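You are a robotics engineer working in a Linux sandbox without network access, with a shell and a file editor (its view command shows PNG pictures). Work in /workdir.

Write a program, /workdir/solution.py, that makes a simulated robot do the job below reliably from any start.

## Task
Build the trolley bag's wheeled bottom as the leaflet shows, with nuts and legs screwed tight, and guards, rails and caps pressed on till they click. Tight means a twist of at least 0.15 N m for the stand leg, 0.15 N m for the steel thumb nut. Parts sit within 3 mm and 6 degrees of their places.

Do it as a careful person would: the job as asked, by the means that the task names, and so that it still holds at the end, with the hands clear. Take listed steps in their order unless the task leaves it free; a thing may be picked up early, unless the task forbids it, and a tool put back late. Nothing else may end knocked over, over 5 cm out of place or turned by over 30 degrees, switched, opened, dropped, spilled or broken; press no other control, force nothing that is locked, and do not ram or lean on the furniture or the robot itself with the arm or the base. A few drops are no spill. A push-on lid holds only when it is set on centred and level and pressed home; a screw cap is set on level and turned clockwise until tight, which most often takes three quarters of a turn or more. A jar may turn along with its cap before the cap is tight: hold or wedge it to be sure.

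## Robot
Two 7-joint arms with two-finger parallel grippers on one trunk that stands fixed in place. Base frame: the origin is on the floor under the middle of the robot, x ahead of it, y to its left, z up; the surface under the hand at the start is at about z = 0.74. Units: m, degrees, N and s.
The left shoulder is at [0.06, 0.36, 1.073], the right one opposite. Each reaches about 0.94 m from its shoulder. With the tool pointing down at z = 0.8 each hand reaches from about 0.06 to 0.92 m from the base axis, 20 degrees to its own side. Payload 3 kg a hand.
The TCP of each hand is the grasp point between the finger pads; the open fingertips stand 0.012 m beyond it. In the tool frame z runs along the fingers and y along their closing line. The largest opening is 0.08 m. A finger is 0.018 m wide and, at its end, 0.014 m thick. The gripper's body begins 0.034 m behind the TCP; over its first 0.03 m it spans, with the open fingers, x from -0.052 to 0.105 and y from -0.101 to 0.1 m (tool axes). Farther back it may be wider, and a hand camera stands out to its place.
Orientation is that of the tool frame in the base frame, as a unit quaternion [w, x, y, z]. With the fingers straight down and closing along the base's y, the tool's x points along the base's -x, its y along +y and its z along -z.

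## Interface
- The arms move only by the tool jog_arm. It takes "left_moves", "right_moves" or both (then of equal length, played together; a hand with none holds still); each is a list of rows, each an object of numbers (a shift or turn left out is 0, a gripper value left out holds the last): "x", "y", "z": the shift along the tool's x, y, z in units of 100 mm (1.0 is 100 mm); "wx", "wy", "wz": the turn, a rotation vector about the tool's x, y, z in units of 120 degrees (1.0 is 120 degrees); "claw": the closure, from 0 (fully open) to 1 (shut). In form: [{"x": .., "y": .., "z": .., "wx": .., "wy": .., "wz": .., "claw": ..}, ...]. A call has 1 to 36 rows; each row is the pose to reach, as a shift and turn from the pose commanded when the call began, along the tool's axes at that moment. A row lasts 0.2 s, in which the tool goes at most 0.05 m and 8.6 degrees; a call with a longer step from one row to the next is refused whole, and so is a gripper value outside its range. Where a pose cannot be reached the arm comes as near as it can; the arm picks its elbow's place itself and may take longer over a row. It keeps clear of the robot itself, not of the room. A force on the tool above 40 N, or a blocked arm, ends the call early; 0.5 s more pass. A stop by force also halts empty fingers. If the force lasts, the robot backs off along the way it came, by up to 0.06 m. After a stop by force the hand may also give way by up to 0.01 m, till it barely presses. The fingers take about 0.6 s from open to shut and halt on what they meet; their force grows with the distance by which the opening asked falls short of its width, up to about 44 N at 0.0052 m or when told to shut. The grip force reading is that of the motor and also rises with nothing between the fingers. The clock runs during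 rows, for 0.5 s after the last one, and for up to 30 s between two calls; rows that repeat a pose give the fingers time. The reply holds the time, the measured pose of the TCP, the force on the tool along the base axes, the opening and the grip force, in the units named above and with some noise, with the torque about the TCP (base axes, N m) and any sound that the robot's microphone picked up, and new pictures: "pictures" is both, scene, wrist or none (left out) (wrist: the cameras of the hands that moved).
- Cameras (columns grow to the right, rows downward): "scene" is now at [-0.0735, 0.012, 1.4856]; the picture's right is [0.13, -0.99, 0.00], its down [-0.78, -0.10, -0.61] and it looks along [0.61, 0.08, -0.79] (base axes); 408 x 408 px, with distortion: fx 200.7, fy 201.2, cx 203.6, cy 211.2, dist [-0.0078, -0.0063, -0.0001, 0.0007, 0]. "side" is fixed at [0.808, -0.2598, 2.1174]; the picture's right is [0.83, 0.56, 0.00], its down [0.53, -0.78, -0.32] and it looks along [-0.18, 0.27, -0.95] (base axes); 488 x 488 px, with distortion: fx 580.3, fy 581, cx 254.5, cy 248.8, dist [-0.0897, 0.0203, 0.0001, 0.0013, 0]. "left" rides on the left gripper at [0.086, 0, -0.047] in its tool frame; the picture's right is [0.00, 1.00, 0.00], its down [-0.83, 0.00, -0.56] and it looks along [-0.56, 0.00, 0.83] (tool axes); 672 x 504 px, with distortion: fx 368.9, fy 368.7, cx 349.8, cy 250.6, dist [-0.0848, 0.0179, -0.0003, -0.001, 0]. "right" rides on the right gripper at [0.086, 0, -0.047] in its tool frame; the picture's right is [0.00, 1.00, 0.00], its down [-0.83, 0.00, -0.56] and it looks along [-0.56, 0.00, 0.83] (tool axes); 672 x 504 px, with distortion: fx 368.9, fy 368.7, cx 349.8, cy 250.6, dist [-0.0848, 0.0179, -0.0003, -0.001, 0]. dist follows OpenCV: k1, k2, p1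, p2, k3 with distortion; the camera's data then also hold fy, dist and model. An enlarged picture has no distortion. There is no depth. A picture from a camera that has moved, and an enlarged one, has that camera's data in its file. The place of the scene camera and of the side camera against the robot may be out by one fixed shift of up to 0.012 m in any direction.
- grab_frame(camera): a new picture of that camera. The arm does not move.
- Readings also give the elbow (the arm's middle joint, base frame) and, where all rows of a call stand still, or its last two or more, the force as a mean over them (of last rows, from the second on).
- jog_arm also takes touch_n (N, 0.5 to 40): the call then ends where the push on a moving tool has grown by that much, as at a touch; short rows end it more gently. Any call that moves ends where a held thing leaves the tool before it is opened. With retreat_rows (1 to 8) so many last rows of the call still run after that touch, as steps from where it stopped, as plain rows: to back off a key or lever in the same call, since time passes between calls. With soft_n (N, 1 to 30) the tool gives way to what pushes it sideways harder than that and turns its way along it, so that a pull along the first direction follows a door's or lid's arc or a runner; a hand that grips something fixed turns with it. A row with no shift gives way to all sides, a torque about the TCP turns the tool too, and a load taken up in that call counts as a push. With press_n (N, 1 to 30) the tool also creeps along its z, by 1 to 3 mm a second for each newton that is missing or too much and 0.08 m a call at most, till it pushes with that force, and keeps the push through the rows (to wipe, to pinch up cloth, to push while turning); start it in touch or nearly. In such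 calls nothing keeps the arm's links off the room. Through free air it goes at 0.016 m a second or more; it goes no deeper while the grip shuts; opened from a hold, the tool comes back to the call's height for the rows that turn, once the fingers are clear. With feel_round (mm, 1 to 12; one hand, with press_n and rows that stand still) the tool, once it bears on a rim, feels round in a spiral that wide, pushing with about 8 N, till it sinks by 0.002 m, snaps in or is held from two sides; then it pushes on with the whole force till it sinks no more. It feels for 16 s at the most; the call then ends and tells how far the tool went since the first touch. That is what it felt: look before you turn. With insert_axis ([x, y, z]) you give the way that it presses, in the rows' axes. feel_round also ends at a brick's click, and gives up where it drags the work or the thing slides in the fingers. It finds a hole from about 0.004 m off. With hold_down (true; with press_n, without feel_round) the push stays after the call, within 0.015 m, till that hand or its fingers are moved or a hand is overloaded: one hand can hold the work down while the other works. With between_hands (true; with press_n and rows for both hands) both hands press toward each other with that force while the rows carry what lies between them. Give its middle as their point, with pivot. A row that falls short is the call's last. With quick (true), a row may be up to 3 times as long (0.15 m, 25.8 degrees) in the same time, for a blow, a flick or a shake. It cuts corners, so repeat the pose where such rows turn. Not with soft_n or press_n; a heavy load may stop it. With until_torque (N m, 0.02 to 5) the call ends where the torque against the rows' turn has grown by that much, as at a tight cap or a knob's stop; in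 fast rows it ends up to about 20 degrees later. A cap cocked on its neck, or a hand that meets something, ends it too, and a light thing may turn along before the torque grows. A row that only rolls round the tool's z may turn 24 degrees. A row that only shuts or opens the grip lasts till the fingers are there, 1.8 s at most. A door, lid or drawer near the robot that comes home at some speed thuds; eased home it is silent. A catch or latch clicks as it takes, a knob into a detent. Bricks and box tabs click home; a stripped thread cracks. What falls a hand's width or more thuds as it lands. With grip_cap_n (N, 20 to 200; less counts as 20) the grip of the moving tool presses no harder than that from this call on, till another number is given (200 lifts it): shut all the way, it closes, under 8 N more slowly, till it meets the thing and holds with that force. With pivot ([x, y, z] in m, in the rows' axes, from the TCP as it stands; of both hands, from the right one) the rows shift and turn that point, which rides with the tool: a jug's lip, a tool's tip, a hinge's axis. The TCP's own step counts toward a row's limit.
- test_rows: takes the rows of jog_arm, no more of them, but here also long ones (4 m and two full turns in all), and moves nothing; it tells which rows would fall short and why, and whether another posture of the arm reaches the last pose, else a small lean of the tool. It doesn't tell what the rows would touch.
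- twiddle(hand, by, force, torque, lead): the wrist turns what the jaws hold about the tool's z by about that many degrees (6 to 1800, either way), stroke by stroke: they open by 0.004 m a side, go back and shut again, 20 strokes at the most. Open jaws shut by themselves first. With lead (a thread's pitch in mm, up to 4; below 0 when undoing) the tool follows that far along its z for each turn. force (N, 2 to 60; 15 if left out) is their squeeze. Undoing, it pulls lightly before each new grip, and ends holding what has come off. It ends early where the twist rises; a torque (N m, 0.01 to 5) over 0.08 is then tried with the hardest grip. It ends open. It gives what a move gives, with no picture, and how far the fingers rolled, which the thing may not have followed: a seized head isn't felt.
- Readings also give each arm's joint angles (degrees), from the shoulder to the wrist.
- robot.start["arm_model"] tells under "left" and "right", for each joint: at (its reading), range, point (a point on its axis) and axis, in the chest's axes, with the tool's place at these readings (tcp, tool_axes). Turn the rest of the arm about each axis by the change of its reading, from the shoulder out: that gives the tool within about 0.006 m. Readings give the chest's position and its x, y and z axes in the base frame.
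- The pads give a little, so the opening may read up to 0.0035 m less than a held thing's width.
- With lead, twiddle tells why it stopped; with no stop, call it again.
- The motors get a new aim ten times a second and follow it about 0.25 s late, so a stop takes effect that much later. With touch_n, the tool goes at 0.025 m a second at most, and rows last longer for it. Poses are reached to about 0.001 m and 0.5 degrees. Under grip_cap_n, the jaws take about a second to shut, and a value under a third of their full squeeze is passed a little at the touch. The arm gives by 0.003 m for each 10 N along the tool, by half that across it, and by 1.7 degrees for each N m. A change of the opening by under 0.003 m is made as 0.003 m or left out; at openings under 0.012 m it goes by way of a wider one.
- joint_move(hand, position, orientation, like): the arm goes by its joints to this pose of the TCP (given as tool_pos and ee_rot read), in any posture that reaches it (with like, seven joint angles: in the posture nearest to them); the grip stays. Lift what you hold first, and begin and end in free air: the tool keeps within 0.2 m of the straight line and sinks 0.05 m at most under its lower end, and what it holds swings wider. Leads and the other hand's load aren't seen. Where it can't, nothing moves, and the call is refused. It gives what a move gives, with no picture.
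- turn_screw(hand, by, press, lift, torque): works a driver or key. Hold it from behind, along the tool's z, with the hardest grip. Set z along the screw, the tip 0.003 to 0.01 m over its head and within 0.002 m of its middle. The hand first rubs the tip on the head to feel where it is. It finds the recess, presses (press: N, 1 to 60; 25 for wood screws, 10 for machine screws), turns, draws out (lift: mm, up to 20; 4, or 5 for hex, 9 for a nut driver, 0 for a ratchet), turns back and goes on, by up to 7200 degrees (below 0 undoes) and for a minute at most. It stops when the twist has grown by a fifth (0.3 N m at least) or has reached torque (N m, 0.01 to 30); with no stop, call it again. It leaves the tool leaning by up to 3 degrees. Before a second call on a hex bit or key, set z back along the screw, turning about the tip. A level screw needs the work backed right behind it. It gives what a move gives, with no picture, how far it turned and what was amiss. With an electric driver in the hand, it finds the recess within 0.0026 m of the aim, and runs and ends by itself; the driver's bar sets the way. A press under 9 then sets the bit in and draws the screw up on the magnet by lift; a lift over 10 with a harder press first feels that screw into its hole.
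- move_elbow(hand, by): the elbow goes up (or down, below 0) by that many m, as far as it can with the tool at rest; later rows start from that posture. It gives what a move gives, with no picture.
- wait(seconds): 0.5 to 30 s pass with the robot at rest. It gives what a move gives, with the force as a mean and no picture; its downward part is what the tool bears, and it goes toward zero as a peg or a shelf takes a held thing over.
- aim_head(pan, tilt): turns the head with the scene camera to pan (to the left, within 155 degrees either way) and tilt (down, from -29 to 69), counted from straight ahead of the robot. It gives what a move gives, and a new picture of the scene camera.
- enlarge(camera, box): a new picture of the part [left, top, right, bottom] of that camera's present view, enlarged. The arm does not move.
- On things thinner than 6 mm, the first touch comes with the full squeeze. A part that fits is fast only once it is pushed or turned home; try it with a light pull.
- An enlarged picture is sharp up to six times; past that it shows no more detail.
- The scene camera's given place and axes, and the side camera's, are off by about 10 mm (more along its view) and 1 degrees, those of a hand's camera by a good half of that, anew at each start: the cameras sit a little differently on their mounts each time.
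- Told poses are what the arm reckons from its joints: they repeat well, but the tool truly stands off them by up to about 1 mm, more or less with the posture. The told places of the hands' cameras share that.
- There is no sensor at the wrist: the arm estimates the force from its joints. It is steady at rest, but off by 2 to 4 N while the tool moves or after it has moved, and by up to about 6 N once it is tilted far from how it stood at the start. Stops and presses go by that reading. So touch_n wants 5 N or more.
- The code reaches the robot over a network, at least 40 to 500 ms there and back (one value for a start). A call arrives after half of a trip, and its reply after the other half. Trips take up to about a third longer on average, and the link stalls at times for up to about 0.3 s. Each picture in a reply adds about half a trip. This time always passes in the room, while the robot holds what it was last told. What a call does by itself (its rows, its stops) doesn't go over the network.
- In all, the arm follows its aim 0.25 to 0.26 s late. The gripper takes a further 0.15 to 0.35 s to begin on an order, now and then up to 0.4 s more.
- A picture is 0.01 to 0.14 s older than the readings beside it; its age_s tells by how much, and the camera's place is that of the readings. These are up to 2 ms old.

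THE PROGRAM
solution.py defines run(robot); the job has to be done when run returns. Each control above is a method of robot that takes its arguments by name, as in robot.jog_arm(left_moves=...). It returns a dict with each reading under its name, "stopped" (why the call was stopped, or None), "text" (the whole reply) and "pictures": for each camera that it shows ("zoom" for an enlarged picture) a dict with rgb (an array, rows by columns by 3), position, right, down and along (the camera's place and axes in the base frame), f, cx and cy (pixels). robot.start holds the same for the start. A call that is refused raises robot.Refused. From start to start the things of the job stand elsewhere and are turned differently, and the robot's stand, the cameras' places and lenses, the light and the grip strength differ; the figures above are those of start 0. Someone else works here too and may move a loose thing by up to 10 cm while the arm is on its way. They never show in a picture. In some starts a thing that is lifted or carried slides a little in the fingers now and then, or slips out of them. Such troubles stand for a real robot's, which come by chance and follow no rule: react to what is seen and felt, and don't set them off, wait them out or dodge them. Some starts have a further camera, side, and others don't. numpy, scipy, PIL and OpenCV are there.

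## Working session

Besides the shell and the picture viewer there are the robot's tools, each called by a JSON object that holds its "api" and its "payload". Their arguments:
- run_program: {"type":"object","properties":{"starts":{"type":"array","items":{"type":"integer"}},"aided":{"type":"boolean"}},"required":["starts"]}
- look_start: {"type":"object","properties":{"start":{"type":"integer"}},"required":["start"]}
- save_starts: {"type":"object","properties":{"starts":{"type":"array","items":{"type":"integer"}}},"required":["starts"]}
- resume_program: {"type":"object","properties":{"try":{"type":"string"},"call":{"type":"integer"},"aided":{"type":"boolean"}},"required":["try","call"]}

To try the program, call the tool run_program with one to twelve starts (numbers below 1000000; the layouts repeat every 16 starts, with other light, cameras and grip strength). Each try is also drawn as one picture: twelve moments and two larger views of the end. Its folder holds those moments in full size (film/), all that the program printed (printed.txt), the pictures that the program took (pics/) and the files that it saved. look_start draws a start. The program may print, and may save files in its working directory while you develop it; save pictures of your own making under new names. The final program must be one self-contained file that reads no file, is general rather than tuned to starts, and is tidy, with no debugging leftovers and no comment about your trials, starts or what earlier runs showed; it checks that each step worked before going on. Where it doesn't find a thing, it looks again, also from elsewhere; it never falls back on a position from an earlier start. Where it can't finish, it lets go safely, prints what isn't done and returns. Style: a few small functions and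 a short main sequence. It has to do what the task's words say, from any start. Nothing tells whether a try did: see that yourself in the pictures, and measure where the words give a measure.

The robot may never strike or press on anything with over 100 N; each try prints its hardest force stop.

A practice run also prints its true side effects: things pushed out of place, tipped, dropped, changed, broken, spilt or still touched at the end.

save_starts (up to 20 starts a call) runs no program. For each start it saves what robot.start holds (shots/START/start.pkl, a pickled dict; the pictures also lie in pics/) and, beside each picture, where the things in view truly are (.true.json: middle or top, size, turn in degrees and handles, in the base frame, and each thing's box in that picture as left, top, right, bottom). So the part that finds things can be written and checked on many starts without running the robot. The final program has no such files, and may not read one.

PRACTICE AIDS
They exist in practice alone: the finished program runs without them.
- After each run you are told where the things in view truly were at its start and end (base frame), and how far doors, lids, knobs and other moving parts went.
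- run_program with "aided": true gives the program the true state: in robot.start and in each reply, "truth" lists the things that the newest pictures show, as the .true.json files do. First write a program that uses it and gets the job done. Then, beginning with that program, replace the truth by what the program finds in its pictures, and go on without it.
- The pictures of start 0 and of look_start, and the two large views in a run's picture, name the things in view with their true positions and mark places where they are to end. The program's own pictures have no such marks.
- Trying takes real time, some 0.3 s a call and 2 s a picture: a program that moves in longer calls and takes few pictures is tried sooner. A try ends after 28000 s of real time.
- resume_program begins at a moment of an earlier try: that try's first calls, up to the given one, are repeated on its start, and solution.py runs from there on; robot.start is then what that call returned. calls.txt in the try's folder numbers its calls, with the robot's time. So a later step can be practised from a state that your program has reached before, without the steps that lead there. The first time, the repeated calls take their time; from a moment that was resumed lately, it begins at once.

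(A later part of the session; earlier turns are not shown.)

```bash
cd /workdir && wc -l src/*.py && cat src/a_geometry.py src/b_parts.py
```

```text
  181 src/a_geometry.py
  156 src/b_parts.py
  621 src/c_vision.py
  186 src/d_motion.py
  142 src/e_plan.py
  539 src/f_job.py
   50 src/z_dev.py
 1875 total
"""Builds the wheeled bottom of a trolley bag with two arms.

Every part is a small model of convex solids. The hand cameras find a part by its colour and
outline and measure it by its edges; a planner picks the arm and grasp, and sets the part down
on the way where it has to be turned over or passed on. Lengths are in m unless marked as mm.
"""
from contextlib import suppress
from copy import copy
from dataclasses import dataclass, replace
from functools import cached_property, lru_cache
from itertools import product

import cv2
import numpy as np
from numpy.lib.stride_tricks import sliding_window_view
from numpy.linalg import inv, norm
from scipy.optimize import least_squares
from scipy.spatial import ConvexHull
from scipy.spatial.transform import Rotation

MM = 0.001
TABLE = 0.74


# ---------------------------------------------------------------- geometry

def shift(x=0.0, y=0.0, z=0.0):
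    T = np.eye(4)
    T[:3, 3] = x, y, z
    return T


def twist(v):
    """The pose given by a shift v[:3] and a rotation vector v[3:]."""
    T = shift(*v[:3])
    T[:3, :3] = cv2.Rodrigues(np.array(v[3:], float))[0]
    return T


def untwist(T):
    return np.r_[T[:3, 3], Rotation.from_matrix(T[:3, :3]).as_rotvec()]


def turn(axis, degrees):
    return twist(np.eye(6)[3 + "xyz".index(axis)] * np.radians(degrees))


def about(point, T):
    """The motion T, made about a point instead of the origin."""
    return shift(*point) @ T @ shift(*-np.asarray(point))


def apply(T, points):
    return np.asarray(points) @ T[:3, :3].T + T[:3, 3]


def angle(a, b):
    return np.degrees(np.arctan2(norm(np.cross(a, b), axis=-1), np.dot(a, b)))


def heading(T):
    """How far a pose is turned about the upright axis."""
    return np.degrees(np.arctan2(T[1, 0] - T[0, 1], T[0, 0] + T[1, 1]))


def unit(v):
    return v / norm(v, axis=-1, keepdims=True)


def toward(a, b):
    """The shortest turn from one direction to another."""
    return twist((0, 0, 0, *unit(np.cross(a, b) + 1e-12) * np.radians(angle(a, b))))


def ring(r, z, x=0, y=0, n=32):
    a = np.arange(n) * 2 * np.pi / n
    return np.c_[x + r * np.cos(a), y + r * np.sin(a), np.full(n, z)]


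def lathe(*profile, x=0, y=0, n=32):
    return np.vstack([ring(r, z, x, y, n) for r, z in profile])


def slab(length, width, r, z0, z1, x=0):
    """A plate with rounded corners."""
    a = np.radians(np.add.outer(np.arange(4) * 90, np.linspace(0, 90, 6))).ravel()
    u = x + np.repeat([1, -1, -1, 1], 6) * (length / 2 - r) + r * np.cos(a)
    v = np.repeat([1, 1, -1, -1], 6) * (width / 2 - r) + r * np.sin(a)
    return np.vstack([np.c_[u, v, np.full(24, z)] for z in (z0, z1)])


def prism(profile, y0, y1):
    return np.array([(x, y, z) for x, z in profile for y in (y0, y1)], float)


def box(x0, x1, y0, y1, z0, z1):
    return prism(product((x0, x1), (z0, z1)), y0, y1)


def cage(x0, x1, y0, y1, z0, z1, step):
    """Points on the face z1 of a box and on the edges that lead away from it."""
    axes = [np.linspace(a, b, int(np.ceil((b - a) / step)) + 1) for a, b in ((x0, x1), (y0, y1), (z0, z1))]
    x, y, z = np.array(list(product(*axes))).T
    return np.c_[x, y, z][(z == z1) | (np.isin(x, (x0, x1)) & np.isin(y, (y0, y1)))]


def pin(x, y, r, z0, z1):
    return lathe((r, z0), (r, z1 - 2), (r - 1, z1), x=x, y=y, n=16)


def paired(*solids):
    """The solids together with their copies half a turn about z."""
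    return [s * (k, k, 1) for s in solids for k in (1, -1)]


class Shape:
    """Convex solids and circles (x, y, z, radius, facing), all in mm, with points along their edges.

    Shiny solids take up room, but their outline is not relied on.
    """

    def __init__(self, solids, circles=(), shiny=(), step=2.5):
        hulls = [ConvexHull(np.asarray(s, float) * MM) for s in [*solids, *shiny]]
        self.solids = [h.points[h.vertices] for h in hulls]
        self.planes = [np.unique(h.equations.round(7), axis=0) for h in hulls]
        self.corners = np.vstack(self.solids)
        self.middle = (self.corners.min(0) + self.corners.max(0)) / 2
        rows = np.array([row for h in hulls[:len(solids)] for row in self.edge_points(h, step * MM)])
        rows = rows[~self.seams(rows[:, :3], rows[:, 6:9], rows[:, 9:])]
        rims = [np.r_[(p * r + (x, y, z)) * MM, np.cross((0, 0, 1), p) * r * MM * np.pi / 8, 0, 0, up, 0, 0, up]
                for x, y, z, r, up in circles for p in ring(1, 0, n=16)]
        self.points, self.spans, self.left, self.right = np.split(np.vstack([rows, *rims]), 4, axis=1)
        self.sharp = (np.sum(self.left * self.right, 1) < 0.8) | (np.arange(len(self.points)) >= len(rows))

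    @staticmethod
    def edge_points(hull, step):
        """Rows of a point, the piece of edge it stands for, and the normals of the two faces there."""
        for face, neighbours in enumerate(hull.neighbors):
            for k, other in enumerate(neighbours):
                left, right = hull.equations[[face, other], :3]
                if face < other and left @ right < 0.9999:
                    a, b = hull.points[np.delete(hull.simplices[face], k)]
                    n = max(1, round(norm(b - a) / step))
                    yield from (np.r_[a + (b - a) * (i + 0.5) / n, (b - a) / n, left, right] for i in range(n))

    def holds(self, points, depth=0):
        return np.any([(points @ p[:, :3].T + p[:, 3]).max(1) < -depth for p in self.planes], axis=0)

    def seams(self, points, left, right):
        """Which edge points lie where two solids join without a crease."""
        across = 0.3 * MM * (left - right)
        return (self.holds(points + across) | self.holds(points - across)) & ~self.holds(
            points + 0.3 * MM * (left + right))

    def hides(self, points, eye, grow=-0.1 * MM):
        hidden = np.zeros(len(points), bool)
        for p in self.planes:
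            near, far = points @ p[:, :3].T + p[:, 3] - grow, p[:, :3] @ eye + p[:, 3] - grow
            t = near / (near - far + 1e-12)
            hidden |= np.where(near > far, t, 0).max(1).clip(0) < np.where(near < far, t, 1).min(1).clip(None, 1)
        return hidden

    def visible(self, eye):
        """The indices of the outline and crease points that show from the eye."""
        sight = eye - self.points
        left, right = np.sum(sight * self.left, 1) > 0, np.sum(sight * self.right, 1) > 0
        i = np.flatnonzero((left != right) | (left & self.sharp))
        return i[~self.hides(self.points[i], eye)]


def joined(things):
    """One shape made of several (shape, pose); every other edge point of theirs is enough."""
    whole = copy(things[0][0])
    whole.solids = [apply(T, solid) for shape, T in things for solid in shape.solids]
    whole.planes = [planes @ inv(T) for shape, T in things for planes in shape.planes]
    rows = [np.c_[apply(T, s.points), 2 * s.spans @ T[:3, :3].T, s.left @ T[:3, :3].T, s.right @ T[:3, :3].T]
            for s, T in things]
    whole.points, whole.spans, whole.left, whole.right = np.split(np.vstack(rows)[::2], 4, axis=1)
    whole.sharp = np.concatenate([shape.sharp for shape, _ in things])[::2]
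    return whole


# ---------------------------------------------------------------- the kit (mm)

SIGNS = list(product((1, -1), repeat=2))
LEG_STUDS = [(-76, 108), (-76, -108)]
CRADLE_STUDS = [(x, y) for y in (108, -108) for x in (87, -13)]
HANDLE_PINS = [(-58, 54), (-58, -54)]
RAIL_PINS = [(x, y) for x in (80, 44) for y in (45, -45)]
BASE_HEIGHT, BOARD_HEIGHT = 27.7 * MM, 8 * MM

STUDS = [(x, y, 17.9) for x, y in LEG_STUDS] + [(x, y, 13.9) for x, y in CRADLE_STUDS]
BASE = Shape([np.vstack([slab(214.5 - 2 * d, 289.5 - 2 * d, 17.8 - d, -24.5, -z, x=1.8)
                         for d, z in ((0, 3.9), (0.52, 1.95), (1.95, 0.52), (3.9, 0))])]
             + [pin(x, y, 3.9, 0, 13) for x, y in HANDLE_PINS] + [pin(x, y, 2.9, 0, 11.5) for x, y in RAIL_PINS],
             [(x, y, z, 3, 1) for x, y, z in STUDS], [pin(x, y, 4, 0, z - 0.1) for x, y, z in STUDS], step=4)

HORN = [(4.6, 29.1), (19.8, 29.1), (17.5, 40.4), (7.1, 40.4), (4.6, 36.4)]
CRADLE = Shape([slab(128, 52, 10, 0, 5)] + paired(
    prism([(-26, 4), (26, 4), (19.8, 29.1), (-19.8, 29.1)], 12.5, 22.5), prism(HORN, 12.5, 22.5),
    prism(HORN, -22.5, -12.5), pin(-12.5, 18, 2.7, 40.4, 48.5)), [(x, 0, 5, 4.7, 1) for x in (50, -50)])
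NUT = Shape([lathe((11.8, 0), (12.4, 1), (12.4, 11.1), (11.8, 12.1))], [(0, 0, 12.1, 4.15, 1), (0, 0, 0, 4.15, -1)])
PLATE = Shape([slab(134, 58, 8, 0, 4)], [(45 * a, 18 * b, 4, 3.7, 1) for a, b in SIGNS])
RAIL = Shape([slab(123.3, 14.65, 5.5, 0, 12.3)], [(x, 0, 0, 3, -1) for x in (45, -45)])
HANDLE = Shape([box(-28, 28, -9.7, 9.7, 19.6, 27.2)] + paired(
    slab(26, 24, 5, 0, 4.3, x=54), prism([(28, 27.2), (25, 19.6), (42.4, 4.3), (35.4, 0.5)], -9.7, 9.7)),
    [(x, 0, 4.3, 4.7, 1) for x in (54, -54)])
CAP = Shape([lathe((9.4, 0), (9.4, 9.9), (7.1, 12.5))], [(0, 0, 0, 4, -1)])
COLLAR = Shape([lathe((18, 0), (18, 7.3), (16.5, 8.8))], [(0, 0, 8.8, 4.6, 1), (0, 0, 0, 4.6, -1)])
LEG = Shape([lathe((13.6, 0), (13.6, 44.5)), lathe((12.4, 44.5), (12.4, 49), (12, 50.5), (10.9, 51.6), (9.4, 52))],
            [(0, 0, 0, 4.3, -1)])
WHEEL = Shape([lathe(*[(r, k * z) for k in (1, -1) for r, z in ((27, 4.7), (25.9, 6.8), (23.2, 10.4))]),
               lathe((3.3, -22), (3.3, 22), n=16)], [(0, 0, 10.4 * k, 18, k) for k in (1, -1)])
GUARD = Shape(paired(slab(72, 52, 8, 0, 8.5).clip((-36, 12.5, 0)), box(28.3, 36, -12.5, 12.5, 0, 8.5)),
              [(-12.5 * k, 18 * k, z, 3, up) for k in (1, -1) for z, up in ((8.5, 1), (0, -1))])


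@dataclass
class Hold:
    """A way to grip a part, across its width unless turned."""
    width: float
    height: float  # of the contact
    over: float  # how far the fingertips reach past the contact
    lean: int = 40  # how far the hand may lean, about the fingers' closing line
    yaw: int = 0
    aside: float = 0  # how far off the part's middle it grips
    cost: float = 0
    rough: bool = False  # whether it only serves to lay the part down elsewhere


@dataclass(eq=False)
class Kind:
    """A kind of part and how it is handled."""
    name: str
    shape: Shape
    colour: str
    rests: tuple  # the rolls about its x axis in which it can lie; it is mounted in the first
    holds: list
    lead: float  # how far above its seat it meets what guides it
    play: float = 2.5  # how far above its seat it may come to bear, once guided
    round: bool = False
    finish: str = ""
    drop: float = 0  # how far above its place it may be let go


def along(hold, fair, far):
    """A hold at a part's middle, and the same farther out."""
    return [hold, replace(hold, aside=fair, cost=hold.cost + 8), replace(hold, aside=far, cost=hold.cost + 12, rough=True)]


KINDS = {k.name: k for k in (
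    Kind("cradle", CRADLE, "grey", (0, 90, 180), [Hold(45, 25, 9), Hold(46.5, 25, 8, 120, 90, 17.5, 8, True)], 14),
    Kind("nut", NUT, "grey", (0, 90), [Hold(24.6, 6, 3, 180)], 9, 11, True, "screw"),
    Kind("kick plate", PLATE, "grey", (0,), along(Hold(58, 2, 5), 28, 50), 11.5, 8.5, drop=6),
    Kind("rail", RAIL, "grey", (0, 90, 180), along(Hold(14.7, 6.5, 5), 36, 52), 7.5, 3, False, "click"),
    Kind("handle", HANDLE, "teal", (0, 90), [Hold(19.4, 23.5, 9)], 13),
    Kind("cap", CAP, "red", (0, 90, 180), [Hold(18.8, 6, 4.5, 180)], 8.7, 3, True, "click"),
    Kind("collar", COLLAR, "red", (0, 90, 180), [Hold(35.4, 4.4, 3.4, 180)], 18, 2.5, True),
    Kind("leg", LEG, "grey", (0, 90, 180), [Hold(26.6, 36, 9, 180)], 9, 7.3, True, "screw"),
    Kind("wheel", WHEEL, "orange", (90, 30), [Hold(20.8, 21, 6), Hold(54, 0, 6, yaw=90, cost=3)], 17, 4.5, True, drop=2),
    Kind("guard", GUARD, "red", (0, 90, 180), [
        Hold(52, 4.3, 3.3, 180), Hold(72, 4.3, 3.3, 180, 90, cost=3), Hold(52, 4.3, 3.3, 180, 0, 22, 12, True),
        Hold(72, 4.3, 3.3, 180, 90, 17, 14, True)], 18, 3, False, "click"))}
DESK = Shape([box(0, 2000, -1000, 1000, 0, TABLE / MM)], step=999)
SHELL = Kind("base", BASE, "grey", (0,), [], 0)


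@dataclass(eq=False)
class Part:
    kind: Kind
    pose: np.ndarray
    trust: float = 1.0
    fast: bool = False  # whether it has clicked home or been screwed tight

    @property
    def shape(self):
        return self.kind.shape

    @property
    def middle(self):
        return apply(self.pose, self.shape.middle)


def tilt(kind, T):
    """How far a part is from standing as it does when mounted."""
    return angle((T @ turn("x", -kind.rests[0]))[:3, 2], (0, 0, 1))


def upturned(T):
    """A nut's pose, turned over."""
    return T @ about(NUT.middle, turn("x", 180))


def facing(kind, T, like):
    """A nut looks the same from both sides, so its pose is taken to be the one that faces most like another."""
    return upturned(T) if kind.shape is NUT and T[:3, 2] @ like[:3, 2] < 0 else T


def leaflet():
    """The parts in the order of the leaflet, each with its pose in the base's axes."""
    def at(name, spots, z, yaw=0):
        kind = KINDS[name]
        return [Part(kind, shift(x * MM, y * MM, z * MM) @ turn("z", yaw) @ turn("x", kind.rests[0])) for x, y in spots]

    cradles = [(37, 108), (37, -108)]
    return (at("cradle", cradles, 0) + at("nut", CRADLE_STUDS, 5) + at("kick plate", [(62, 0)], 0, 90)
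            + at("rail", [(80, 0), (44, 0)], 4, 90) + at("handle", [(-58, 0)], 0, 90) + at("cap", HANDLE_PINS, 4.3)
            + at("collar", LEG_STUDS, 0) + at("leg", LEG_STUDS, 9.2) + at("wheel", cradles, 34.6)
            + at("guard", cradles, 41.6))


# ---------------------------------------------------------------- the hand (mm, tool axes)

def fingers(opening, spare=0):
    """The shape of the two fingers at an opening given in m."""
    y, w = opening / MM / 2, 9.5 + spare
    tip = box(-w, w, y - spare, y + 14 + spare, -9, 12 + spare)
    shank = np.vstack([box(-w, w, y + 8, y + 14 + spare, -9, 8), box(-w - 2, w + 2, y + 10, y + 27 + spare, -36, -29)])
    return Shape(paired(tip, shank), step=99)


@lru_cache(maxsize=None)
def hand_points(width):
    """Points on the hand's underside and edges, with its fingers opened to pass a thing of this width in mm."""
    y = min(width / 2 + 3.5, 40)
    finger = [cage(-9, 9, y, y + 14, -9, 12, 2.5), cage(-10, 10, y + 8, y + 19, -19, -9, 5),
              cage(-11, 11, y + 10, y + 26, -34, -19, 6)]
    body = [cage(-23, 23, -103, 103, -110, -33.5, 8), cage(-54, -22, -19, 19, -84, -41, 9),
            cage(78, 108, -24, 24, -85, -49, 9), cage(-48, 48, -48, 48, -160, -110, 25),
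            cage(-60, 60, -60, 60, -280, -160, 40)]
    return (np.vstack(paired(*finger) + body) * MM).astype(np.float32)


PADS = Shape([box(-9.35, 8.15, 40.3 * k, 49.85 * k, -4.7, 10.65) for k in (1, -1)], step=1)
DOWN = turn("y", 180)
CAMERA = shift(0.086, 0, -0.047) @ turn("y", -34.22) @ turn("z", 90)
```

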